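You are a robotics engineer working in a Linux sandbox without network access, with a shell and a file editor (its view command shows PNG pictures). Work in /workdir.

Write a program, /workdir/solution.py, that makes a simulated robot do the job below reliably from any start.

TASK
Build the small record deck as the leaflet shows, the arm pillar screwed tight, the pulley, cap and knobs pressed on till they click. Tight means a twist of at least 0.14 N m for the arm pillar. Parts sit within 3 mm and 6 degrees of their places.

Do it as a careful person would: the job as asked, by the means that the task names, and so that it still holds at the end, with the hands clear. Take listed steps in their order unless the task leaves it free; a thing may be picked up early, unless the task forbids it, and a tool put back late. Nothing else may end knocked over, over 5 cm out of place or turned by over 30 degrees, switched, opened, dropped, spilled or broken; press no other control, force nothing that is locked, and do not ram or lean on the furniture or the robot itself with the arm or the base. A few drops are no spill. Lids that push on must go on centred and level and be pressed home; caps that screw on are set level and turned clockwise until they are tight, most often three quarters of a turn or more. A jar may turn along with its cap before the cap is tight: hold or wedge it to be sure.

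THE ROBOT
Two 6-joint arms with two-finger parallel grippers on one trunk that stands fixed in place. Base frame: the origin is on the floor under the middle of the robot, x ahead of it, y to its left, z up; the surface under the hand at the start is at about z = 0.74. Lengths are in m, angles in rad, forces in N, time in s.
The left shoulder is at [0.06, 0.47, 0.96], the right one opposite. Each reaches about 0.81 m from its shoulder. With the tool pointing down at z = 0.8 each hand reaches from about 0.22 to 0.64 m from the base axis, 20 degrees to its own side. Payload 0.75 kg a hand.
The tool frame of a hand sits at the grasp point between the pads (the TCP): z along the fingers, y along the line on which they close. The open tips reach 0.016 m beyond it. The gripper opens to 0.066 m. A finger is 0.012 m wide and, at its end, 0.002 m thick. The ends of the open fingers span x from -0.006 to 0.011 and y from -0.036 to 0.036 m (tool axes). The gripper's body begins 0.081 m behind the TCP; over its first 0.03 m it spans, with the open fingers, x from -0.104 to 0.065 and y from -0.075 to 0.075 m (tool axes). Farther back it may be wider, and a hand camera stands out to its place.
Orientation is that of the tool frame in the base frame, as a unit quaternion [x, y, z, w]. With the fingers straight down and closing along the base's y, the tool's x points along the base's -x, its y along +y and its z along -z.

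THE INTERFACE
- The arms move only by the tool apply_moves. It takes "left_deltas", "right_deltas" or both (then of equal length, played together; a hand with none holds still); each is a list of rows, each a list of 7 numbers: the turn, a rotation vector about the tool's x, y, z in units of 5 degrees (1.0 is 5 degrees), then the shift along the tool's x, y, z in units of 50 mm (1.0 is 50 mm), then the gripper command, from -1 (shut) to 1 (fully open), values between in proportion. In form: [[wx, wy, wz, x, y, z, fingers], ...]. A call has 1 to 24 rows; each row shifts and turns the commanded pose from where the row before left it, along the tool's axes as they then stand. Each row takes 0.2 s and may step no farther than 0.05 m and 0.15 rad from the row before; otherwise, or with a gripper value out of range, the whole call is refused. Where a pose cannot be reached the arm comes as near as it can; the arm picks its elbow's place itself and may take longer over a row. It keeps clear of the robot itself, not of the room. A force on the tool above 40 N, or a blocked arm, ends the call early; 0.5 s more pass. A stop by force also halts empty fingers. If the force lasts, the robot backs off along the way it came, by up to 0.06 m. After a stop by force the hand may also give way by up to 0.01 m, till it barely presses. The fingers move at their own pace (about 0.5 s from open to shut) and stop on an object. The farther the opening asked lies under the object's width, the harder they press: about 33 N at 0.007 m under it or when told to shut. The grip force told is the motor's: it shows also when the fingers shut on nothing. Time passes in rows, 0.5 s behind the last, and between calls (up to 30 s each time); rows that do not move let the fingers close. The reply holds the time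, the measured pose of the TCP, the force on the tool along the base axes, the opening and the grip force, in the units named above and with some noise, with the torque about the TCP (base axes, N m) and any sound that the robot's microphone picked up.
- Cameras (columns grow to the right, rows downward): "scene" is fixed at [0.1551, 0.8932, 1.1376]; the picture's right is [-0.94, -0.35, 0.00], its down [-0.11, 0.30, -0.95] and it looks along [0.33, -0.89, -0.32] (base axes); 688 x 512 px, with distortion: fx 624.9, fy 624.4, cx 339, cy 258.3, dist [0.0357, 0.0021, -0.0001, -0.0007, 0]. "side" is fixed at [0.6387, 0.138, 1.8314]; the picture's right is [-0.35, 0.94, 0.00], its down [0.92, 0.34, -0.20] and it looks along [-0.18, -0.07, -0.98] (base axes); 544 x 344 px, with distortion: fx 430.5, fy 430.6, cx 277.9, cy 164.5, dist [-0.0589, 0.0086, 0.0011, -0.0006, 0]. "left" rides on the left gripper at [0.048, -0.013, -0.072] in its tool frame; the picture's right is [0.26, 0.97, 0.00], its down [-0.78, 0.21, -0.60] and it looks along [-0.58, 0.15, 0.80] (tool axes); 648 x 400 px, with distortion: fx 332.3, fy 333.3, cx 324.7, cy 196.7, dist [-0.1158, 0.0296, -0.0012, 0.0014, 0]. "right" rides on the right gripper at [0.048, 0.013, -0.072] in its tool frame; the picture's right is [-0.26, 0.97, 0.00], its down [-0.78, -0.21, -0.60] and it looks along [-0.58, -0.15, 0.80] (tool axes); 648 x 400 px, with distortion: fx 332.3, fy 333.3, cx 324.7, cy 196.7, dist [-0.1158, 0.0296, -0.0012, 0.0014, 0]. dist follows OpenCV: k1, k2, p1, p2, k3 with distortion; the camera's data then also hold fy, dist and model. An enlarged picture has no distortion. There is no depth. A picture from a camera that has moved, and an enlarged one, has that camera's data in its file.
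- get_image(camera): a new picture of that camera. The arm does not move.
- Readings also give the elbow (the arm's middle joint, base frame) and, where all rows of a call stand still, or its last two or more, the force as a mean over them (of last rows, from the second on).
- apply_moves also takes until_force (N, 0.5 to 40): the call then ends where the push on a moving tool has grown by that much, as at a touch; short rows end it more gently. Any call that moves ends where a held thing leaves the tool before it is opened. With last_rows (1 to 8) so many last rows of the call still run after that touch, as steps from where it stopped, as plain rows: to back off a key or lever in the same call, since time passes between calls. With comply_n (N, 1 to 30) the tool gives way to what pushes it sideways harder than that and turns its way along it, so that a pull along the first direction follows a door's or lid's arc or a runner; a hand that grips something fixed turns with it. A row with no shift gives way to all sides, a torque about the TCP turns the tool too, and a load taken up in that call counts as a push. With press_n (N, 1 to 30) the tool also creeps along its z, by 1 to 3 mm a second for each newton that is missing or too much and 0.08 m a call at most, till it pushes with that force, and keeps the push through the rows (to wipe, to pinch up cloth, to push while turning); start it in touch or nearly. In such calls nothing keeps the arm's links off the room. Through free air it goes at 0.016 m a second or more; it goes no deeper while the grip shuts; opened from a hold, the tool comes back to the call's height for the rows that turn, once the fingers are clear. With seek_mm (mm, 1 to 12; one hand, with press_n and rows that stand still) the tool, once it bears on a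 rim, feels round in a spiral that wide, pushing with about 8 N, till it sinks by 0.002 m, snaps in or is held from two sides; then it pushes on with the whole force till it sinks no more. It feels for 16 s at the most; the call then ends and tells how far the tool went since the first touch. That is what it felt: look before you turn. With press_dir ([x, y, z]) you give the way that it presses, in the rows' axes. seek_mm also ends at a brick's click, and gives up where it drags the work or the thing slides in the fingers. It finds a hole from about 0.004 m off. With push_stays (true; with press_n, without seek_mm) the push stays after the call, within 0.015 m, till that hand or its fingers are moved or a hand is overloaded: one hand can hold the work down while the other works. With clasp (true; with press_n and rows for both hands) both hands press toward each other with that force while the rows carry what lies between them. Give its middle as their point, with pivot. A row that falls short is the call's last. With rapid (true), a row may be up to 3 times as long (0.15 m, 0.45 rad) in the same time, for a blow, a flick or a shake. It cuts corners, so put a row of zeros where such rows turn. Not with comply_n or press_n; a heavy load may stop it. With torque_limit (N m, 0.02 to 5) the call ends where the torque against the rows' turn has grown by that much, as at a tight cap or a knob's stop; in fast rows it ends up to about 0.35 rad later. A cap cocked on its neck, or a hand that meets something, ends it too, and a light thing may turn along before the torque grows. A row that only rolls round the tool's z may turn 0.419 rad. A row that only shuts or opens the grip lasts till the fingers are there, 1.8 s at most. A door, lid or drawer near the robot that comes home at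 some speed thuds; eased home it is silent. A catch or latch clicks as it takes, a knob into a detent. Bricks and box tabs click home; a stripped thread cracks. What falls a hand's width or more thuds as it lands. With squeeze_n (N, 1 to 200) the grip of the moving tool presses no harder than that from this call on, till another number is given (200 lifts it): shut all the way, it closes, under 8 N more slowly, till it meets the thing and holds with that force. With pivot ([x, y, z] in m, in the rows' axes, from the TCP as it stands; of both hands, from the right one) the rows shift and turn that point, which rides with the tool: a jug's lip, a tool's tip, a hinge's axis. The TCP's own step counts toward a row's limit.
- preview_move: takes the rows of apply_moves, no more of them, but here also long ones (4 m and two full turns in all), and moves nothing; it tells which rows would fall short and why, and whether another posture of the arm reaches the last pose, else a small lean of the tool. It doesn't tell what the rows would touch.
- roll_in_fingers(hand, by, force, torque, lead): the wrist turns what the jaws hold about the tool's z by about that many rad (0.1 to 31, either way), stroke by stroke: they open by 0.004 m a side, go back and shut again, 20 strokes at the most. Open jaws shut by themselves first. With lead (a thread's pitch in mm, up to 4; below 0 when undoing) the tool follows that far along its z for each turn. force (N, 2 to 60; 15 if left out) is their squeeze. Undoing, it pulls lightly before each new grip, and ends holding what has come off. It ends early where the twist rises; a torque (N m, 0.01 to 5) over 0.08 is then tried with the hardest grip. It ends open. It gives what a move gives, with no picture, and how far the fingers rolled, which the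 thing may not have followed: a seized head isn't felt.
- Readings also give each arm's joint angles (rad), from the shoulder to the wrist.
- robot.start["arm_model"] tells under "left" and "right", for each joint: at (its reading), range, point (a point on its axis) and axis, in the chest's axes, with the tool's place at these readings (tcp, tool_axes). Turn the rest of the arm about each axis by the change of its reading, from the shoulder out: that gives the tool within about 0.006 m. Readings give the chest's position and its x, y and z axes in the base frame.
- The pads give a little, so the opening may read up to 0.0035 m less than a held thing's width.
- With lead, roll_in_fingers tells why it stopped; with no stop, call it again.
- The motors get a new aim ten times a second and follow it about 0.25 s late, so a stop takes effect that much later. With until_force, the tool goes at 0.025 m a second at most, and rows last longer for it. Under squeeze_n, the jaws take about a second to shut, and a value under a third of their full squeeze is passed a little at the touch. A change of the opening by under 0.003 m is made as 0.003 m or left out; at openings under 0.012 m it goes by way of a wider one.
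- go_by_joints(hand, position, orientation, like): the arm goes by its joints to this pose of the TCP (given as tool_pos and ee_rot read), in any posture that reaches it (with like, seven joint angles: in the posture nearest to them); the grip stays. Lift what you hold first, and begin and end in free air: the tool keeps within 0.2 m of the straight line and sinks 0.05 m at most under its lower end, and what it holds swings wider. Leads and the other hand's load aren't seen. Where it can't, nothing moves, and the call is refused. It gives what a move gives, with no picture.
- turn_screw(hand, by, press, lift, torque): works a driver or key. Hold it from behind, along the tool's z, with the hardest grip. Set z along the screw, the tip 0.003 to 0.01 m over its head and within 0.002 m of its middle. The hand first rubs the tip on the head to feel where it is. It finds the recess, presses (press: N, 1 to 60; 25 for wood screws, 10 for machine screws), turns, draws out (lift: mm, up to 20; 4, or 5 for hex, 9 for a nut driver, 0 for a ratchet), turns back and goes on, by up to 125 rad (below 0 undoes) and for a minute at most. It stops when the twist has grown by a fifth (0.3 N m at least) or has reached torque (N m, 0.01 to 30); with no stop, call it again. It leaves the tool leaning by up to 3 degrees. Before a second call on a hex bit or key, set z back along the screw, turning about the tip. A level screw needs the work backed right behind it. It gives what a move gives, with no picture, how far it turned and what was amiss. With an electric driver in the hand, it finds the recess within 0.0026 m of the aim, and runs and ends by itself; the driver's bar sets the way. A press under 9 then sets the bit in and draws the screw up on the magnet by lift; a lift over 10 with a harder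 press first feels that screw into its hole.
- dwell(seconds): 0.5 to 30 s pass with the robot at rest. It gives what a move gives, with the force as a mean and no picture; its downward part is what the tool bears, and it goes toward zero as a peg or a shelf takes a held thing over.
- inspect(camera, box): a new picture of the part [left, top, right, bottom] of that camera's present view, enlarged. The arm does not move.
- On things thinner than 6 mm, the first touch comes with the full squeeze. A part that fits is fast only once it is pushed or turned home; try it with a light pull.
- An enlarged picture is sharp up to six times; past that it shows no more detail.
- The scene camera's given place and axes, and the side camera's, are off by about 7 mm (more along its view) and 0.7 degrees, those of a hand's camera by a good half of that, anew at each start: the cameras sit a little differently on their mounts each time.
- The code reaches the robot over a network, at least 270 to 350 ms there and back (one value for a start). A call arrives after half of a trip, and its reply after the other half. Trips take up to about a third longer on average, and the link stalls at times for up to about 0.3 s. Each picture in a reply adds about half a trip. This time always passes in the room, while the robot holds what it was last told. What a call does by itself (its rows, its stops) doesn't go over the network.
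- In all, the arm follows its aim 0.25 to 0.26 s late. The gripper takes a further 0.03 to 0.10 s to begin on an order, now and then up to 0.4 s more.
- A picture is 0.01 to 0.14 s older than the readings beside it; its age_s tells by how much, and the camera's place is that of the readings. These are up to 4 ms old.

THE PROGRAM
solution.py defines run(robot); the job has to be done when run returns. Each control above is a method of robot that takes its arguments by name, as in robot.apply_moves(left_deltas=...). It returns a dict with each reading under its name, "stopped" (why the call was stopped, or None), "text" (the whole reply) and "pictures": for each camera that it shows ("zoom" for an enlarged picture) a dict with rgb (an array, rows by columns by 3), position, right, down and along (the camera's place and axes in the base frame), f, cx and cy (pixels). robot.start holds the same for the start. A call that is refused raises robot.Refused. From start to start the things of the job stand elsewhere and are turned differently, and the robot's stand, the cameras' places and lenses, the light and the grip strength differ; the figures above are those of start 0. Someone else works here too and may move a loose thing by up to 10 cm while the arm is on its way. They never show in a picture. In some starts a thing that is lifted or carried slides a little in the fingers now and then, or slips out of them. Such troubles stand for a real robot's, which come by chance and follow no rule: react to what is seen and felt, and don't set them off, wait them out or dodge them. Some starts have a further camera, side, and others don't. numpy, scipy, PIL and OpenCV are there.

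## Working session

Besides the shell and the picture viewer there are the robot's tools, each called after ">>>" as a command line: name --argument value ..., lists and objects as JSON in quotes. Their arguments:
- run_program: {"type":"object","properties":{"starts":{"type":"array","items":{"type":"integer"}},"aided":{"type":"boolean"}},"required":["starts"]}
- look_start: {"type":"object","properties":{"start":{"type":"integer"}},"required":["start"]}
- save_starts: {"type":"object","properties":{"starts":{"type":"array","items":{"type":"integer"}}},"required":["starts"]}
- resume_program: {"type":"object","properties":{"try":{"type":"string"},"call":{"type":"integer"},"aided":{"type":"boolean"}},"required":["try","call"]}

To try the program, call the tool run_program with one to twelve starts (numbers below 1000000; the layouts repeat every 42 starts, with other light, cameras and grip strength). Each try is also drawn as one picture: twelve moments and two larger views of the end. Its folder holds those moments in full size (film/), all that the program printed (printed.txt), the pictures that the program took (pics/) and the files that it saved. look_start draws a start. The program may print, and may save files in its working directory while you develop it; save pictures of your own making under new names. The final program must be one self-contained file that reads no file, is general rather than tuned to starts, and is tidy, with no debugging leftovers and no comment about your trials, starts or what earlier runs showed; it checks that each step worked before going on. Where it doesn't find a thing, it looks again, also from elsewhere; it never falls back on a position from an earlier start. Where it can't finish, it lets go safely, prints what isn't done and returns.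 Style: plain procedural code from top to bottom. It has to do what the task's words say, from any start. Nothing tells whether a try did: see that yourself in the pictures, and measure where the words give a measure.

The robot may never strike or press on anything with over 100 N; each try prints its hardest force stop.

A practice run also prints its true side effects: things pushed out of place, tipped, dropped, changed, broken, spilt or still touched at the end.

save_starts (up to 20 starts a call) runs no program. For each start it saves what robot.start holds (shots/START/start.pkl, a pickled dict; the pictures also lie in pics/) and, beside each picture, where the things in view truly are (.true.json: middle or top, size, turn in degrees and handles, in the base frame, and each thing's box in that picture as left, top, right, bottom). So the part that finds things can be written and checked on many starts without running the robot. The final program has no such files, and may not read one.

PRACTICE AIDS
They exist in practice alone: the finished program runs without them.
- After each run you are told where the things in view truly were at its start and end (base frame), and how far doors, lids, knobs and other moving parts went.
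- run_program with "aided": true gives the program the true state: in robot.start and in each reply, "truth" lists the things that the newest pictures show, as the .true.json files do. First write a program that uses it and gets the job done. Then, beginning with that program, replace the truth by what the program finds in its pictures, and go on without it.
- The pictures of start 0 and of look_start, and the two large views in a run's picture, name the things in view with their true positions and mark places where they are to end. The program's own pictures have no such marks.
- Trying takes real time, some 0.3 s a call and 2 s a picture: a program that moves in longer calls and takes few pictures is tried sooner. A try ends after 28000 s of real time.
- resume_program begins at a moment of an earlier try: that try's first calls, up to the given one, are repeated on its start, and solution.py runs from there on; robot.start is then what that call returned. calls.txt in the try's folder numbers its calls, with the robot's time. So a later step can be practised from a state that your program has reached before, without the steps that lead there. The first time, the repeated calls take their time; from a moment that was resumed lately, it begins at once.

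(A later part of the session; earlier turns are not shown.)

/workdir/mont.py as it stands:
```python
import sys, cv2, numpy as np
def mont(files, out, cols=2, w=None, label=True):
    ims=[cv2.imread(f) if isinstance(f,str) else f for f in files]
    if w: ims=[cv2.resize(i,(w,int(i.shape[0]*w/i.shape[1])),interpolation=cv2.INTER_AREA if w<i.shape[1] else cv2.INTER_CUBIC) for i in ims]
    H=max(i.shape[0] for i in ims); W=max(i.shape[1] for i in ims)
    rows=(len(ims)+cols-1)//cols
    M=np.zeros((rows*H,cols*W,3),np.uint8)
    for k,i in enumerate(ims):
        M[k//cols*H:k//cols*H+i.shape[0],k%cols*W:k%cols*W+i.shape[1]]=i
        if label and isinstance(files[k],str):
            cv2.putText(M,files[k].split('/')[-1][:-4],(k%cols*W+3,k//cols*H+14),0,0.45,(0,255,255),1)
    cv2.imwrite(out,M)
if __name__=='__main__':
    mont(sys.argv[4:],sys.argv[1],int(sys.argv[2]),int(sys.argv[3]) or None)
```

```bash
cd /workdir && cat src/k_handling.py
```

```text
# ---------------------------------------------------------------- measuring a part from near

def box_round(part, pose, margin):
    return (carry(pose, part.shape.corners)[:, None] + margin * np.r_[np.eye(3), -np.eye(3)]).reshape(-1, 3)


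def spread_of(part, pose, shift, turn):
    """The covariance of a twist of the part's pose, from the spreads of its core along and about the axes."""
    return np.linalg.inv(about(pose, part.core.centre, stiffness(shift, turn)))


def nearest_free_arm(place):
    return min(S.arms, key=lambda arm: norm(place - arm.shoulder) + (arm.held is not None))


def cartridge_evidence(part, pose, view):
    """Red (above 0) or no red where only this way round of the headshell would show its cartridge, in square mm."""
    cartridge, eye = part.shape.solids[1:], carry(inv(pose), view.pose[:3, 3])
    points = skin(SimpleNamespace(solids=cartridge), 0.5 * MM)
    points = points[~hidden(part.shape.solids, points, eye) & shown(view, carry(pose, points)) & ~hidden(
        cartridge, carry(END_FOR_END, 1.5 * points - 0.5 * eye), carry(END_FOR_END, eye), -0.4 * MM)]
    if not len(points):
        return 0.0
    pixels, depth = project(view, carry(pose, points))
    cell = 0.7 * MM * view.f / depth.mean()
    tints = np.log((sample(view.levels[0], np.unique(np.round(pixels / cell), axis=0) * cell) + 6) / (view.arm.green + 6))
    return 0.5 * np.clip((tints[:, 0] - tints[:, 1] - 0.33) / 0.2, -1, 1).sum()


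def settle_direction(part, arm, views):
    """The headshell's ends look alike but for the cartridge under one of them, so it is also seen from low down."""
    place, ground = carry(part.pose, part.middle), ground_map(bodies())
    side_on = wrap(2 * (heading(part.pose[:3, 0]) - heading(place - arm.shoulder))) / 2
    evidence = 0.0
    for turn in (side_on, side_on - 0.7 * np.sign(side_on), -side_on):
        T = viewpoint(arm, ground, place, 0.15, turn, 0.95)
        views += [] if T is None else [look_from(arm, T, box_round(part, part.pose, 0.008))]
        while views:
            view = facing(views.pop(), bodies([part])[2:])
            pose = fit_near(part.shape, part.pose, view, spread_of(part, part.pose, 1.5 * MM, 0.02)).pose
            evidence += cartridge_evidence(part, pose, view) - cartridge_evidence(part, pose @ END_FOR_END, view)
            note('direction', part, None, [view], evidence)
        if abs(evidence) > 12:
            break
    part.pose = part.pose @ END_FOR_END if evidence < 0 else part.pose


def bore_evidence(pose, view):
    """Above 0 if the tone arm's hub shows the mouth of its bore that it should at this pose, below 0 if the other."""
    mouths = shape_of(*HUB_MOUTHS, piece(solids=SHAPES["arm"].solids))
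    terms = [edge_terms(mouths, T, view, 1 * MM, 3) for T in (pose, pose @ rolled(np.pi))]
    if not all(terms):
        return 0.0
    own, other = (best_matches(term, 0 * term.size, 0.25 * MM)[1].sum() / (len(term.size) + 10) for term in terms)
    return own - other


def settle_roll(part, arm):
    """Looks closely at the tone arm's hub, to tell how it is rolled about its tube and which way up it lies;
    false if no bore is to be seen."""
    place, ground, evidence, fits = carry(part.pose, part.core.centre), ground_map(bodies()), np.zeros(3), []
    side_on = wrap(2 * (heading(part.pose[:3, 1]) + np.pi / 2 - heading(place - arm.shoulder))) / 2
    for turn in side_on - np.array([0, 0.8, np.pi]) * np.sign(side_on):
        T = viewpoint(arm, ground, place, 0.15, turn, 0.8)
        if T is not None and norm(evidence) < 0.6:
            view = facing(look_from(arm, T, place + 0.025 * np.r_[np.eye(3), -np.eye(3)]), bodies([part])[2:])
            starts = [part.pose @ rolled(roll * DEG) for roll in range(-90, 90, 15)]
            fit = max((fit_near(part.shape, T, view, spread_of(part, T, 1.5 * MM, 0.04)) for T in starts), key=lambda fit: fit.score)
            evidence += bore_evidence(fit.pose, view) * fit.pose[:3, 2]
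            fits += [fit] * (fit.count > 100 and fit.score > 0.4)
            note('roll', part, fit, [view], evidence)
    pose = max(fits, key=lambda fit: fit.score * fit.count).pose if fits else part.pose
    part.pose = pose @ rolled(np.pi * ((evidence + 0.1 * EZ) @ pose[:3, 2] < 0))
    part.stances = [UPRIGHT] + [stance for stance in OVERTURNED if stance[2, 2] > part.pose[2, 2] - 0.6]
    return norm(evidence) > 0.3


def examine(part):
    """Looks at a loose part from near and from two sides and fits it afresh; returns the merit of that fit."""
    place, ground, views = carry(part.pose, part.middle), ground_map(bodies()), []
    arm = nearest_free_arm(place)
    for turn in (-0.7, 0.7):
        T = viewpoint(arm, ground, place, 0.14 + part.radius, turn + S.random.uniform(-0.25, 0.25), 0.55)
        views += [] if T is None else [look_from(arm, T, box_round(part, part.pose, 0.015))]
    fits = []
    for reach, lift in np.array([(10, 0), (14, 2.5), (14, -2.5), (24, 1)]) * MM:
        if not any(fit.merit > CLEAR_MERIT for fit in fits):
            fits += filter(None, [search_part(part, views, [carry(part.pose, part.core.centre) - EZ * 0.012], reach, lift)])
    fit = max(fits, key=lambda fit: fit.merit, default=None)
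    note('examine', part, fit, views)
    if fit is None or fit.merit < FAIR_MERIT:
        return 0.0
    part.pose = fit.pose
    if part.name == "headshell":
        settle_direction(part, arm, views)
    elif part.name == "arm" and (part.move or fit.merit < CLEAR_MERIT or fit.pose[2, 2] < 0.9):
        return max(fit.merit, CLEAR_MERIT) if settle_roll(part, arm) else 0.75 * fit.merit
    return fit.merit


def measure(part, expected, view, spread):
    """The part's fit in this view, near the expected pose."""
    fit = fit_near(part.shape, expected, view, spread)
    fit.merit = max(judge(part, fit.pose, [view]), 0.55 * fit.score)  # In the hand's shadow its colour can't be trusted.
    note('measure', part, fit, [view], expected)
    return fit


def measure_grasp(arm, view, known, span):
    """Fits the held part between the fingers, which keep it centred and square but let it slide and turn.
    One view tells little of depth and tilt, so the known grasp is given up only for a clearly better fit."""
    part, expected, turned = arm.held, view.tool @ known, np.kron(np.eye(2), view.tool[:3, :3])
    bare, fits = SimpleNamespace(**{**vars(view), "blockers": view.blockers[:1]}), []
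    for shift, turn in span * np.array([((1.2, 0.35, 2), (0.9, 1.8, 0.9)), ((5, 1, 6), (3.5, 14, 3.5))]):
        spread = turned @ np.diag(np.r_[shift * MM, turn * DEG] ** 2) @ turned.T
        if part.name == "arm":
            spread[3:, 3:] += np.outer(expected[:3, 2], expected[:3, 2]) * (shift[2] * 3.5 * DEG) ** 2
        spread = np.linalg.inv(about(expected, carry(inv(known), PAD_POINTS[1]), np.linalg.inv(spread)))
        fits.append(measure(part, expected, bare, spread))
    slipped = int(fits[1].score > fits[0].score + 0.1)
    if fits[slipped].merit < FAIR_MERIT:
        return False
    arm.grasp = inv(view.tool) @ fits[slipped].pose
    arm.sure_grasp = arm.grasp if slipped else arm.sure_grasp
    return True


def holding(arm):
    return abs(arm.gap + 1.5 * MM - arm.width) < 5 * MM


def check_grasp(arm):
    """Makes sure that the part is still in the hand, and finds how it sits there."""
    if not holding(arm):
        raise Setback("it is not between the fingers")
    if not measure_grasp(arm, shot(arm, box_round(arm.held, true_tool(arm) @ arm.grasp, 6 * MM)), arm.sure_grasp, 1):
        raise Setback("it is not seen between the fingers")


# ---------------------------------------------------------------- picking up and putting down

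def backed(T, distance):
    return shifted(T, -distance * T[:3, 2])


def reach_for(arm, tool, room):
    """Slides the open fingers round what lies at this pose, with this much room between them to spare."""
    must(glide(arm, backed(tool, 0.017)))
    close_in(arm, tool, PAD_POINTS[1], tool[:3, 2], 0.013, 0.2 * room)
    must(glide(arm, backed(tool, 0.002), stride=0.008))
    close_in(arm, tool, PAD_POINTS[1], tool[:3, 2], -0.3 * MM, 1.2 * MM, 2 * MM)


def grip(part, move):
    """Takes hold of the part as planned, after a last look from just before it."""
    arm, planned = move.arm, pose_of(part)
    arm.opening = min(FULL_GAP, move.width + move.room)
    go(arm, backed(move.tool, BACK_OFF))
    view = facing(shot(arm, box_round(part, planned, 8 * MM)), bodies([part])[2:])
    fit = measure(part, planned, view, spread_of(part, planned, np.array([2.5, 2.5, 1.2]) * MM, 0.03))
    if fit.merit < FAIR_MERIT:
        raise Setback("it is no longer where it was")
    reach_for(arm, fit.pose @ inv(planned) @ move.tool, move.room)
    middle = carry(inv(true_tool(arm)) @ fit.pose @ inv(move.part_in_hand), PAD_POINTS[1])
    set_fingers(arm, 0)
    arm.held, arm.width = part, move.width
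    arm.grasp = arm.sure_grasp = shifted(move.part_in_hand, (middle - PAD_POINTS[1]) * (1, 0, 1))
    note('closed', part, None, [], np.r_[arm.gap, middle - PAD_POINTS[1]] * 1000)
    if not holding(arm):
        raise Setback("the fingers have missed it")


def draw_out(arm, way_out):
    """Draws the gripped part this far, or farther if the arm sags under it; false if it does not follow."""
    goal, way = shifted(true_tool(arm), way_out), unit(way_out)
    for beyond in (-0.6, 0, 0.8):
        must(glide(arm, shifted(goal, beyond * way_out), stride=0.006, free=False))
        short = miss_of(arm, goal, np.zeros(3), way)[1]
        if short + beyond * norm(way_out) > 7 * MM and force_on(arm) @ way < -14:
            break
        if beyond >= 0 and short < 20 * MM:
            return True
    return False


def pick_up(part, move):
    """Lifts a loose part, or draws a mounted one off its seat."""
    grip(part, move)
    if not draw_out(move.arm, -run_in(part) if part.mounted else EZ * 0.025):
        let_go(move.arm)
        raise Setback("it does not come away")
    part.pose, part.mounted, part.fastened = None, False, False
    check_grasp(move.arm)


def let_go(arm):
    """Eases off, opens the fingers and draws them back."""
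    lean(arm, np.zeros(3), np.zeros(3))
    set_fingers(arm, arm.width + FINGER_ROOM)
    arm.held = None
    withdraw(arm, backed(true_tool(arm), BACK_OFF))


def put_down(arm, tool):
    part, pose = arm.held, tool @ arm.grasp
    go(arm, shifted(tool, EZ * 0.025))
    check_grasp(arm)
    tool = pose @ inv(arm.grasp)
    must(glide(arm, shifted(tool, EZ * 0.003), stride=0.008))
    for _ in range(3):
        short = miss_of(arm, tool, np.zeros(3), -EZ)[1]
        if short < -1.5 * MM or force_on(arm)[2] > 5.5:
            break
        must(nudge(arm, np.zeros(3), -EZ * (short + 2 * MM), -EZ, free=False))
    part.pose = shifted(true_tool(arm) @ arm.grasp, -EZ * miss_of(arm, tool, np.zeros(3), -EZ)[1])
    note('down', part, None, [], np.r_[(true_tool(arm)[:3, 3] - tool[:3, 3]) * 1000, force_on(arm)])
    let_go(arm)


def set_down(arm):
    """Lowers the held part by feel onto what is under it and lets go."""
    ground = ground_map(bodies())
    for _ in range(40):
        if force_on(arm)[2] > 6 or clearance(ground, true_tool(arm), *hand_points(arm.gap)) < 2 * MM:
            break
        must(nudge(arm, np.zeros(3), -EZ * 3.5 * MM, -EZ, free=False))
    arm.held.last_seen = true_tool(arm)[:3, 3]
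    let_go(arm)


def put_aside(arm):
    """Takes the held part to a free spot and sets it down there, however it sits in the fingers."""
    part, ground, now = arm.held, ground_map(bodies()), true_tool(arm)
    points = np.r_[carry(arm.grasp, part.skin), hand_points(arm.gap)[0]]
    options = []
    for spot in free_spots(part, ground):
        turns = [(0, rot(EZ * turn) @ now[:3, :3]) for turn in np.arange(0, 2 * np.pi, 15 * DEG)]
        turns += [(1.5, tool_turned(heading(spot - arm.shoulder), tilt)) for tilt in GRASP_TILTS[:9]]
        tools = np.array([frame(spot + EZ * (0.012 - (points @ R[2]).min()), R) for _, R in turns])
        costs = tool_costs(arm, tools, arm.gap + FINGER_ROOM, ground, -EZ * 0.01) + [cost for cost, _ in turns]
        options.append((costs.min(), tools[costs.argmin()]))
    go(arm, min(options, key=lambda option: option[0])[1])
    set_down(arm)


# ---------------------------------------------------------------- mounting

def mounted_things():
    return [(part.shape, pose_of(part)) for part in S.parts if part.mounted]


def find_plinth():
    """Sights the plinth from several sides: where it was, else wherever a hand's camera or the scene camera shows it."""
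    before, arm = (S.calibration.copy(), S.doubt.copy()), nearest_free_arm(plinth_pose()[:3, 3])
    for camera, shift, turn in ((None, 0.002, 0.01), (arm.name, 0.005, 0.02), ("scene", 0.015, 0.04)):
        S.calibration, S.doubt = before[0].copy(), before[1].copy()
        if camera:
            coarse, old = plinth_seen_by(camera), S.calibration[PLINTH_STATE]
            S.calibration[PLINTH_STATE] = *coarse[:2, 3], old[2], old[3] + wrap(heading(coarse[:3, 0]) - old[3])
        loosen_plinth(shift, turn)
        poses = [viewpoint(arm, ground_map(bodies()), plinth_pose()[:3, 3], 0.27, side, 0.5)
                 for side in np.array([-0.7, 0, 0.7]) + S.random.uniform(-0.25, 0.25)]
        if sum(sight_plinth(look_from(arm, T), mounted_things(), 0.5) for T in poses if T is not None) > 1:
            S.plinth_sure = True
            return
    S.calibration, S.doubt = before
    loosen_plinth(0, 0)
    raise Setback("the plinth cannot be found")


def find_board():
    """Fits the board afresh; if it has been shoved, what lies loose on it has gone along."""
    before = S.board
    fit_board(survey(carry(before, BOARD.corners[1::2])), before)
    note('board', None, None, [], twist_between(before, S.board) * U6)
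    for part in S.parts:
        if part.pose is not None and not part.mounted:
            part.pose = S.board @ inv(before) @ part.pose


def measure_base(part, view):
    """Where the part's base stands as seen from the hand, in the frame in which the hand's pose is reckoned."""
    if len(visible_edges(SHAPES["plinth"], plinth_pose(), facing(view, mounted_things()), 4)[0]) > 70:
        if not sight_plinth(view, mounted_things()) and not S.plinth_sure:
            raise Setback("the plinth is not where it was")
    pose = base_pose(part)
    if part.base:
        base = part_named(part.base)
        fit = measure(base, pose, facing(view, bodies([base])[2:]),
                      spread_of(base, pose, np.array([0.6, 0.6, 0.4]) * MM, np.array([0.4, 0.4, 1.8]) * DEG))
        if fit.merit < FAIR_MERIT and part.level:
            raise Setback("the %s is not where it was" % base.label)
        pose = fit.pose if fit.merit > FAIR_MERIT else pose
    return true_tool(view.arm, view.q) @ inv(view.tool) @ pose


def nearest_seat(part, base, pose):
    """Among the poses that count as seated on this base, the one turned most like the given pose."""
    seats = base @ part.seat @ part.symmetries
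    seat = seats[(seats[:, :3, :3] * pose[:3, :3]).sum((1, 2)).argmax()]
    return seat @ frame(R=rot(EZ * rotvec(seat[:3, :3].T @ pose[:3, :3]) * part.round))


def line_up(arm, tool):
    """Brings the held part to just before its seat; returns the tool's pose at the seat, the way in and the point
    of the part that goes first, in the tool's frame."""
    part = arm.held
    go(arm, shifted(tool, EZ * 0.01 - run_in(part)))
    check_grasp(arm)
    for last in (False, True):
        view = shot(arm)
        base = measure_base(part, view)
        if last and not measure_grasp(arm, view, arm.grasp, 0.6):
            check_grasp(arm)
        tool, way = nearest_seat(part, base, true_tool(arm) @ arm.grasp) @ inv(arm.grasp), base[:3, :3] @ part.way
        if not last or norm(twist_between(true_tool(arm), tool)[3:]) > 2 * DEG:
            must(glide(arm, shifted(tool, EZ * 0.002 * part.level - run_in(part)), stride=0.006))
    mouths = np.array([part.mouth, 2 * part.middle - part.mouth][:1 + part.two_faced])
    return tool, way, carry(arm.grasp, mouths[(carry(tool @ arm.grasp, mouths) @ way).argmax()])


def slide_in(arm, tool, way, mouth):
    """Slides the part toward its seat in short steps; returns how far short of it it has come to rest."""
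    part, pull = arm.held, side_pull(arm, mouth, way)
    across, short = miss_of(arm, tool, mouth, way)
    for step in range(24):
        if step == 0 or (step < 8 and short > part.depth - 0.5 * MM and norm(across) > 1 * MM):
            close_in(arm, tool, mouth, way, part.depth + 1 * MM, 0.6 * MM, 2 * MM)
            across, short = miss_of(arm, tool, mouth, way)
            aim = short
        before, entering, held_back = short, short > part.depth - 4 * MM, (short - aim - 0.5 * MM) * (short < part.depth + 0.5 * MM)
        aim = max(min(aim, short) - (2 if entering else 6) * MM, min(short, 0) - 3 * MM)
        share = 0.8 if short > part.depth - 1.5 * MM else 0.4
        must(nudge(arm, mouth, across * share + way * (short - aim) + pull * max(held_back, min(short, 0) - aim, 0), way,
                   free=aim > part.depth))
        across, short = miss_of(arm, tool, mouth, way)
        note('slide', arm.held, None, [], np.r_[np.r_[aim, short, across] * 1000, force_on(arm)])
        base_has_moved = part.level and -8 * MM < short < min(-1.5 * MM, before - 0.7 * MM)
        if short - aim > (3.5 if part.level and entering else 5) * MM or (aim < -2.9 * MM and not base_has_moved):
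            break
    return short


def push_in(arm, tool, way, mouth):
    """Leans on a part that has entered for as long as it gives, and harder where it doesn't.
    A part that goes on level is kept at its height: lifting the tone arm by it would prise the cap off."""
    part, (first, short), down = arm.held, miss_of(arm, tool, mouth, way), 0
    forces = {"headshell": [7], "counterweight": [7, 10, 12]}.get(part.name, [7, 11, 12])
    while forces and short > (2.5 if part.fastening else 1.2) * MM:
        must(lean(arm, way * forces[0] - EZ * down, mouth))
        before, (across, short) = short, miss_of(arm, tool, mouth, way)
        forces = forces[1:] if before - short < 0.8 * MM else forces
        down = np.clip(down + 1500 * (first - across)[2], -6, 8)
        note('lean', part, None, [], np.r_[short * 1000, force_on(arm), down])


def is_on(arm, tool, way, mouth):
    """Whether the held part has gone on far enough to be let go."""
    part = arm.held
    enough = {"click": 4, "screw": 5.3, None: 9 if part.level else 14}[part.fastening] * MM
    return miss_of(arm, tool, mouth, way)[1] < max(4.5 * MM, part.depth - enough) or part.fastened


def back_out(arm, tool, way, mouth):
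    """Draws the held part back from its seat and sets it straight again; false if it has not come clear."""
    lean(arm, np.zeros(3), mouth)
    across, short = miss_of(arm, tool, mouth, way)
    withdraw(arm, shifted(tool, -across - way * max(short, norm(run_in(arm.held)))))
    return miss_of(arm, tool, mouth, way)[1] > arm.held.depth


def feel_in(arm, tool, way, mouth):
    """Tries the reckoned place and then those round it till the part goes on. It comes from the side toward which
    a touch makes it swerve least, and each time from above, so that the joints' play is taken up alike."""
    part, pull = arm.held, side_pull(arm, mouth, way)
    first = (EZ if part.level else unit(pull)) * (1.4 + 0.7 * arm.mishaps) * MM
    offsets = [0.4 * MM * pull / max(norm(pull), 0.6)] + [rot(way * angle * DEG) @ first for angle in (0, 180, 60, 240, 120, 300)]
    for n, offset in enumerate(offsets):
        for height in (0.008, 0.002 * part.level) if n else ():
            must(glide(arm, shifted(tool, offset + EZ * height - run_in(part)), stride=0.006))
        short = slide_in(arm, shifted(tool, offset), way, mouth)
        if short < part.depth - 4 * MM and part.fastening != "screw":
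            push_in(arm, tool, way, mouth)
        note('tried', arm.held, None, [], np.r_[offset * 1000, short * 1000, twist_between(true_tool(arm), tool)[3:] / DEG])
        if is_on(arm, tool, way, mouth) or not back_out(arm, tool, way, mouth):
            return


def install(arm, tool):
    """Puts the held part on its seat. Once it has entered, it is let go there rather than torn away."""
    part = arm.held
    tool, way, mouth = line_up(arm, tool)
    S.plinth_sure = False
    attempt(part.label, feel_in, arm, tool, way, mouth)
    loosen_plinth(*((1.5 * MM, 0.6 * DEG) if part.level else (0.5 * MM, 0.15 * DEG)))
    if not is_on(arm, tool, way, mouth):
        attempt(part.label, back_out, arm, tool, way, mouth)
        if miss_of(arm, tool, mouth, way)[1] > part.depth - 3 * MM:
            raise Setback("it did not go on")
    part.pose = inv(plinth_pose()) @ nearest_seat(part, base_pose(part), true_tool(arm) @ arm.grasp)
    part.mounted = True
    let_go(arm)


def push_on(part, short):
    """Takes hold of a part that has stuck this far short of its seat and pushes it farther."""
    move, way = plan_pick(part, to_seat=False), unit(run_in(part))
    if move is None:
        raise Setback("it cannot be reached")
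    grip(part, move)
    S.plinth_sure = False
    loosen_plinth(2 * MM, 0.8 * DEG)
    push_in(move.arm, shifted(true_tool(move.arm), way * (short + 1 * MM)), way, carry(move.arm.grasp, part.middle))
    part.pose = inv(plinth_pose()) @ nearest_seat(part, base_pose(part), pose_of(part))
    let_go(move.arm)


def seat_error(part):
    """Looks at a mounted part: how far it is short of its seat, how far to the side of it, and how much turned."""
    arm, fits = nearest_free_arm(pose_of(part)[:3, 3]), []
    for span, side, slope in ((1, 0, 0.9), (3, 0.9, 0.75), (3, -0.9, 0.75)):
        T = viewpoint(arm, ground_map(bodies()), carry(pose_of(part), part.middle), 0.13 + part.radius,
                      side + S.random.uniform(-0.5, 0.5), slope)
        if T is None or (fits and fits[-1].merit > GOOD_MERIT):
            continue
        base = measure_base(part, look_from(arm, T))
        seat, way = nearest_seat(part, base, pose_of(part)), base[:3, :3] @ part.way
        view = facing(shot(arm, box_round(part, seat, 8 * MM)), bodies([part])[2:])
        spread = spread_of(part, seat, 0.6 * MM * span, np.array([1.5, 1.5, 3]) * DEG * span)
        spread[:3, :3] += np.outer(way, way) * (4 * MM) ** 2
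        fits.append(measure(part, seat, view, spread))
        fits[-1].on_base = inv(base) @ fits[-1].pose
    fit = max(fits, key=lambda fit: fit.merit, default=None)
    if fit is None or fit.merit < FAIR_MERIT:
        part.last_seen, part.pose, part.mounted = pose_of(part)[:3, 3], None, False
        raise Setback("it is not on its seat")
    part.pose = inv(plinth_pose()) @ base_pose(part) @ fit.on_base
    seat = nearest_seat(part, np.eye(4), fit.on_base)
    miss = carry(seat, part.core.centre) - carry(fit.on_base, part.core.centre)
    note('seated', part, None, [], fit.on_base[:3, 3] * 1000)
    return miss @ part.way, norm(np.cross(miss, part.way)), norm(twist_between(fit.on_base, seat)[3:])
```

```bash
cd /workdir && cat src/n_job.py src/h_parts.py
```

```text
# ---------------------------------------------------------------- the job

TRIES = 10


def locate(part):
    """Makes sure where a loose part lies; if it has gone, looks round its last place and then everywhere."""
    doubtful, searches = [], ((0, 0), (0.13, 0.06), (0.25, 0.06), (np.inf, 0.08), (np.inf, 0.2))
    for radius, margin in searches if part.vain_searches < 3 else searches[:1]:
        if radius == np.inf:
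            for other in S.parts:
                other.pose = other.pose if other.mounted else None
        if radius == np.inf or (radius and part.last_seen is not None):
            points = table_points(margin)
            if radius < np.inf:
                points = points[np.linalg.norm((points - part.last_seen)[:, :2], axis=1) < radius]
            find_parts(survey(points), part.last_seen if radius < 0.2 else None)
        if part.pose is not None:
            place = carry(part.pose, part.core.centre)
            part.last_seen = place if part.last_seen is None or not radius else part.last_seen
            merit = examine(part)
            if merit > GOOD_MERIT:
                part.last_seen, part.not_at = place, []
                return
            doubtful += [(merit, part.pose)] if merit else []
            part.pose, part.not_at = None, part.not_at + [place] * (radius > 0)
    part.not_at, part.vain_searches = [], part.vain_searches + 1
    if not doubtful:
        raise Setback("it cannot be found")
    part.pose = max(doubtful, key=lambda pair: pair[0])[1]


def fetch(part):
    stranded = stranded_knob(part)
    move = None if stranded else plan_pick(part)
    if move is None and part.move and np.isfinite(fitting_cost(part)):
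        move = plan_pick(part, to_seat=False)  # It has fallen awkwardly and will lie better elsewhere.
    if move is None:
        return make_room(stranded or part)
    note('plan', part, None, [], (move.arm.name, round(angle_between(move.tool[:3, 2], -EZ) / DEG), round(move.own_cost, 2), round(move.cost, 2)))
    part.places, part.move = move.places, move
    pick_up(part, move)


def finish(part):
    """Looks how a mounted part sits, and fastens it, pushes it farther, takes it off again or counts it as done."""
    short, aside, turned = seat_error(part)
    note('error', part, None, [], np.array([short * 1000, aside * 1000, turned / DEG]))
    entered = aside < 2.5 * MM and turned < 9 * DEG and short < part.depth - 3 * MM
    if entered and part.fastening and not part.fastened and part.efforts < 5:
        part.efforts += 1
        if part.fastening == "click":
            press_home(part)
        else:
            screw_tight(part, short)
    elif -2.8 * MM < short < {"click": 2.8, "screw": 1.4, None: 1.8}[part.fastening] * MM and aside < 2.5 * MM and turned < 5 * DEG:
        part.pose, part.done = inv(plinth_pose()) @ nearest_seat(part, base_pose(part), pose_of(part)), True
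    elif part.doubts < 1 or part.fastened:
        part.doubts += 1
        part.fastened &= part.fastening == "click"
    elif entered and not part.fastening and short > 1.8 * MM and part.efforts < 2:
        part.efforts += 1
        push_on(part, short)
    else:
        part.doubts = 0
        fetch(part)
        raise Setback("it did not sit right")


def advance(part):
    """Takes the next step toward having the part in its place."""
    holder = next((arm for arm in S.arms if arm.held is part), None)
    if holder:
        goal = plan_place(holder, part.places) if holder.mishaps < (1 if part.level else 3) else None
        if goal is None:
            put_aside(holder)
        else:
            (install if goal[1] else put_down)(holder, goal[0])
        holder.mishaps = 0
    elif part.mounted:
        finish(part)
    else:
        locate(part)
        fetch(part)


def recover(part):
    """After a setback: lets go of what isn't carried, and makes sure where the plinth and the board stand."""
    if part.move:
        part.mishaps[S.arms.index(part.move.arm), part.move.grasp] += 0.1
    for arm in S.arms:
        if arm.held and (arm.held.pose is not None or not holding(arm)):
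            part.last_seen = true_tool(arm)[:3, 3]
            let_go(arm)
            seat = base_pose(part) @ part.seat
            if part.pose is None and norm(part.last_seen - seat[:3, 3]) < 0.1:
                part.pose, part.mounted = inv(plinth_pose()) @ seat, True  # It may have stayed on its seat.
        arm.mishaps = arm.mishaps + 1 if arm.held else 0
    find_plinth()
    find_board()


def attempt(label, step, *arguments):
    """Takes a step; if it goes wrong in any way, says so and returns false."""
    try:
        step(*arguments)
    except Exception as reason:
        print("%s: %s" % (label, reason))
        note('SETBACK', None, None, [], '%s: %s' % (label, reason if isinstance(reason, Setback) else traceback.format_exc()))
        return False
    return True


def mount(part):
    """Works on the part till it is done; false if too much has gone wrong before that."""
    setbacks, upset = 0, False
    for _ in range(6 * TRIES):
        upset = not attempt(part.label, recover if upset else advance, part)
        setbacks += upset
        if part.done or setbacks > TRIES:
            break
    return part.done


def on_the_brink(part):
    """Whether the part lies on its round side at the board's very edge, from where a jolt would send it rolling off."""
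    x, y, _ = np.abs(carry(inv(S.board) @ part.pose, part.core.centre))
    return part.round and abs(part.pose[2, 2]) < 0.3 and abs(max(x - 0.39, y - 0.16)) < 4 * MM


def lift_away(part):
    locate(part)
    move = plan_pick(part, to_seat=False)
    if move and on_the_brink(part):
        pick_up(part, move)


def get_ready(camera):
    views = look_round(camera)
    learn_green(views)
    S.parts, S.first_plinth = list_parts(), plinth_pose()
    find_parts(views)
    note('found', None, None, views, ['%s %.2f' % (p.name[:4], p.fit.merit) for p in S.parts if p.pose is not None])


def mount_all():
    """Mounts what is not done, always the first such part in the leaflet; false if one cannot be mounted."""
    for _ in range(2 * len(S.parts)):
        part = next((part for part in S.parts if not part.done), None)
        if part is None:
            return True
        note('checkpoint', part, None, [])
        if not mount(part):
            break
    return False


def build():
    """Mounts the parts, then looks again at those that only rest on their seats."""
    for part in S.parts:
        if part.pose is not None and on_the_brink(part):
            attempt(part.label, lift_away, part)
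            clear_hands()
            attempt(part.label, locate, part)
    if mount_all():
        part_named("headshell").done = part_named("counterweight").done = False
        mount_all()


def clear_hand(arm, at_once):
    if arm.held and arm.held.pose is not None:
        let_go(arm)
    elif arm.held:
        (set_down if at_once else put_aside)(arm)
    park(arm)


def clear_hands():
    for arm in sorted(S.arms, key=lambda arm: arm.held is None):
        for at_once in (False, False, True, True):
            if attempt(arm.name + " hand", clear_hand, arm, at_once):
                break


def run(robot):
    start_up(robot)
    if any(attempt("looking round", get_ready, camera) for camera in ("scene", "right", "left")):
        build()
    clear_hands()
    faults = [part.label + (" is not in its place" if not part.done else " is not known to be fast")
              for part in S.parts or list_parts() if not part.done or (part.fastening and not part.fastened)]
    print("Not done: " + "; ".join(faults) if faults else "The record deck is built.")


# ---------------------------------------------------------------- the parts, their places and the ways to hold them
# A grip is (middle, closing axis, width) in the part's frame. A grasp is a tool pose in that frame. A stance is a way
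# in which the part can lie on level ground.

UPRIGHT, INVERTED, LYING, SIDEWAYS = np.eye(3), rot(EX * np.pi), rot(EX * np.pi / 2), rot(EY * np.pi / 2)
GRASP_TILTS = np.array([0, 10, 18, 25, 32, 38, 42, 45, 48, 54, 65, 78, 90]) * DEG
PAD_POINTS = np.array([(3, 0, 4), (3.3, 0, 8), (3.6, 0, 11)]) * MM
FINGER_ROOM, TUBE_WIDTH = 12 * MM, 8 * MM
OVERTURNED = [rot(EX * 4 * DEG) @ rot(EY * roll * DEG) for roll in (90, -90, 180)]  # How a fallen tone arm may lie.
MASSES = {"platter": 0.3, "weight": 0.1}  # kg; the other parts are too light to matter.
PEDESTAL = cylinder(20, -12, 0, "green")  # The tone arm waits on a stand as wide as its hub; the fingers must stay above it.


def grasps_of(solids, grips, more=()):
    grasps = []
    tilts = np.unique(wrap(np.r_[GRASP_TILTS, -GRASP_TILTS, np.pi - GRASP_TILTS, np.pi + GRASP_TILTS]).round(6))
    for middle, closing, width in grips:
        first = -EY if abs(closing[2]) > 0.5 else -EZ
        for tilt in tilts if closing[2] == 0 else [0]:
            along = rot(closing * tilt) @ first
            R = np.c_[np.cross(closing, along), closing, along]
            grasps += [(frame(np.array(middle) * MM - R @ pad, R), width * MM, 0.06 * shallow ** 1.5)
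                       for shallow, pad in enumerate(PAD_POINTS)]
    grasps = [(T, width, cost) for T, width, cost in grasps + list(more)
              if not hidden(solids, carry(T, hand_points(width + FINGER_ROOM / 2)[0]), T[:3, 3] - 5 * T[:3, 2], -0.7 * MM).any()]
    poses, widths, costs = (np.array(column) for column in zip(*grasps))
    return SimpleNamespace(poses=poses, widths=widths, costs=costs)


def rolled(angle):
    """A turn of the tone arm about its tube."""
    return frame(EZ * 8 * MM, rot(EY * angle)) @ frame(-EZ * 8 * MM)


def tube_grasps():
    """Grasps of the tone arm's tube and tail from all sides, by which it is taken out of a corner or rolled over."""
    turns = [rot(EX * tilt * DEG) @ rot(EZ * side * np.pi / 2) for tilt in (-40, -20, 0, 20, 40) for side in (-1, 1)]
    return [(rolled((quarter + lean) * DEG) @ frame(np.array((0, along, 8)) * MM - R @ PAD_POINTS[2], R), TUBE_WIDTH, cost)
            for along, cost in ((-26, 0.4), (30, 0.5), (-55, 0.5), (-85, 0.8))
            for quarter in range(0, 360, 90) for lean in (-35, 0, 35) for R in turns]


def make_part(name, label, colour, seat, depth, grips, stances, turns=36, two_faced=False, base=None, way=-EZ, mouth=(0, 0, 0),
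              fastening=None):
    """`seat` is the part's final pose in the frame of its base (a part's name, or else the plinth). It gets there by
    sliding `depth` millimetres along `way`, `mouth` first. It looks the same after any of `turns` equal turns."""
    shape = SHAPES[name]
    middle = (shape.corners.min(0) + shape.corners.max(0)) / 2
    symmetries = [frame(R=rot(EZ * 2 * np.pi * n / turns)) for n in range(turns)]
    if two_faced:
        symmetries += [T @ frame(2 * middle, INVERTED) for T in symmetries]
    grasps = grasps_of(shape.solids + (PEDESTAL.solids if name == "arm" else []), grips, tube_grasps() if name == "arm" else ())
    return SimpleNamespace(
        name=name, label=label, colour=colour, core=max(shape.solids, key=lambda solid: np.ptp(solid.corners, axis=0).prod()),
        shape=shape, middle=middle, skin=skin(shape, (8 if name == "platter" else 5) * MM), seat=seat, depth=depth * MM,
        radius=np.linalg.norm(shape.corners - middle, axis=1).max(), grasps=grasps, stances=stances,
        symmetries=np.array(symmetries), round=turns > 4, two_faced=two_faced, base=base, way=way, mouth=np.array(mouth) * MM,
        fastening=fastening, stands=name not in ("spindle", "rest"), level=way[2] == 0, mass=MASSES.get(name, 0),
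        pose=None, mounted=False, fastened=False, done=False, last_seen=None, not_at=[], places=None, move=None,
        mishaps=np.zeros((2, len(grasps.poses))), efforts=0, doubts=0, vain_searches=0, looked_ahead=False)


def seat_at(place, height=0, R=None):
    return frame((np.array(place) + EZ * height) * MM, R)


def round_grips(height, width, length):
    return [((0, 0, height), EY, width)] + [((0, 0, length / 2), way, length) for way in (EZ, -EZ)]


def both_ways(middle, closing, width):
    return [(middle, closing, width), (middle, -closing, width)]


def list_parts():
    """The parts in the leaflet's order."""
    any_way = (UPRIGHT, INVERTED, LYING)
    box_ways = (UPRIGHT, SIDEWAYS, SIDEWAYS.T, INVERTED, LYING, LYING.T)
    hub_grips = [grip for turn in (-22, 0, 22) for grip in both_ways((0, 0, 11), rot(EZ * turn * DEG) @ EX, 22)]
    return [
        make_part("pulley", "motor pulley", "brass", seat_at(MOTOR_SHAFT, 1.5), 9.5, round_grips(9, 14, 15), any_way,
                  fastening="click"),
        make_part("idler", "idler wheel", "red", seat_at(IDLER_POST, 3.2), 13, round_grips(7.5, 40, 12), (UPRIGHT, LYING),
                  two_faced=True),
        make_part("spindle", "spindle", "metal", seat_at(BEARING, -22), 22, [((0, 0, 34), EY, 28)], (LYING, UPRIGHT)),
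        make_part("platter", "platter", "cork", seat_at(BEARING, 4), 26, [((0, 0, 30), EY, 37)], (UPRIGHT,), mouth=(0, 0, 16)),
        make_part("rest", "arm rest", "cream", seat_at(SOCKET, -13), 13,
                  [((0, aside, 31), EX, 18) for aside in (0, -3, 3)] + [((0, 0, 31), EY, 12)], (LYING, SIDEWAYS, UPRIGHT), turns=2),
        make_part("pillar", "arm pillar", "black", seat_at(STUD, 0.2), 13.8, [((0, 0, 14), EY, 26)], (UPRIGHT, LYING),
                  fastening="screw"),
        make_part("arm", "tone arm", "metal", seat_at(STUD, 24.2), 25, hub_grips, (UPRIGHT,), turns=1),
        make_part("cap", "pivot cap", "orange", seat_at((0, 0, 16)), 9, round_grips(8, 19, 14), any_way, base="arm",
                  fastening="click"),
        make_part("headshell", "headshell", "black", seat_at((0, -115.5, -6.8)), 13,
                  both_ways((0, -3, 14), EX, 16) + both_ways((0, 0, 13), EY, 30), box_ways,
                  turns=1, base="arm", way=EY, mouth=(0, 15, 14)),
        make_part("counterweight", "counterweight", "metal", seat_at((0, 25.5, 8), R=LYING.T), 23.5,
                  [((0, 0, 0), EY, 24), ((0, 0, 0), EZ, 18)], (LYING, UPRIGHT), two_faced=True, base="arm", way=-EY,
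                  mouth=(0, 0, -9)),
        *[make_part("knob", label, "cream", seat_at(shaft, 2), 10, round_grips(9, 22, 16), any_way, fastening="click")
          for label, shaft in zip(("speed knob", "volume knob"), KNOB_SHAFTS)],
        make_part("weight", "record weight", "brass", seat_at((0, 0, 34)), 10, round_grips(9, 40, 16), any_way, base="platter")]


def part_named(name):
    return next(part for part in S.parts if part.name == name)


def base_pose(part):
    return plinth_pose() if part.base is None else pose_of(part_named(part.base))


def run_in(part):
    """The straight move that takes the part from clear of its seat into it."""
    return base_pose(part)[:3, :3] @ part.way * (part.depth + 0.008)


def resting(part, R, place):
    """The part's pose when it lies turned like this with its middle over a place on the ground."""
    return frame(place - np.r_[(R @ part.middle)[:2], (part.shape.corners @ R[2]).min()], R)


def headings(part, stance, count):
    """The stance turned about the vertical, as far as that makes a difference."""
    return [stance] if part.round and abs(stance[2, 2]) > 0.9 else [
        rot(EZ * 2 * np.pi * n / count) @ stance for n in range(count)]
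```

```bash
cd /workdir && P=runs/054_start352490/pics; python3 mont.py tmp/m.png 5 300 $P/228_zoom.png $P/230_zoom.png $P/232_zoom.png $P/241_zoom.png $P/244_zoom.png $P/270_zoom.png $P/279_zoom.png $P/281_zoom.png $P/289_zoom.png $P/310_zoom.png $P/337_zoom.png $P/340_zoom.png $P/356_zoom.png $P/374_zoom.png $P/384_zoom.png $P/435_zoom.png $P/438_zoom.png $P/492_zoom.png $P/495_zoom.png $P/554_zoom.png; grep -n "spindle" -A3 src/b_shapes.py | head -20; grep -n '"rest"' -A4 src/b_shapes.py; grep -n "^BEARING\|IDLER_POST" src/b_shapes.py
```

```text
130:    "spindle": shape_of(cylinder(5, 0, 24, "metal", (1, 0)), cylinder(14, 24, 42, "metal"),
131-                        cylinder(3.5, 42, 70, "metal", (0, 1))),
132-    "platter": shape_of(cylinder(85, 0, 20, "metal"), cylinder(83, 20, 22, "cork"), cylinder(18.5, 22, 34, "metal"),
133-                        ring(3.7, 34)),
134:    "rest": shape_of(block((-5, -3.5, 0), (5, 3.5, 13), "cream"), block((-9, -6, 13), (9, 6, 40), "cream"),
135-                     *[polyhedron([(side * x, y, z) for x, z in ((5, 40), (9, 40), (9, 50), (7, 50), (5, 47)) for y in (-6, 6)],
136-                                  "cream") for side in (-1, 1)]),
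137-    "pillar": shape_of(cylinder(13, 0, 24, "black"), cylinder(4, 24, 49, "metal", (0, 1.2)), ring(5, 0, -1)),
138-    "arm": shape_of(cylinder(11, 0, 16, "metal"), *HUB_MOUTHS,
107:BEARING, IDLER_POST, MOTOR_SHAFT = (-25, 8, 0), (-66, 48.2, 0), (-75.5, 21.8, 0)
114:    cylinder(7, 0, 3, "metal", at=IDLER_POST), cylinder(3, 3, 16, "metal", (0, 1), IDLER_POST),
```

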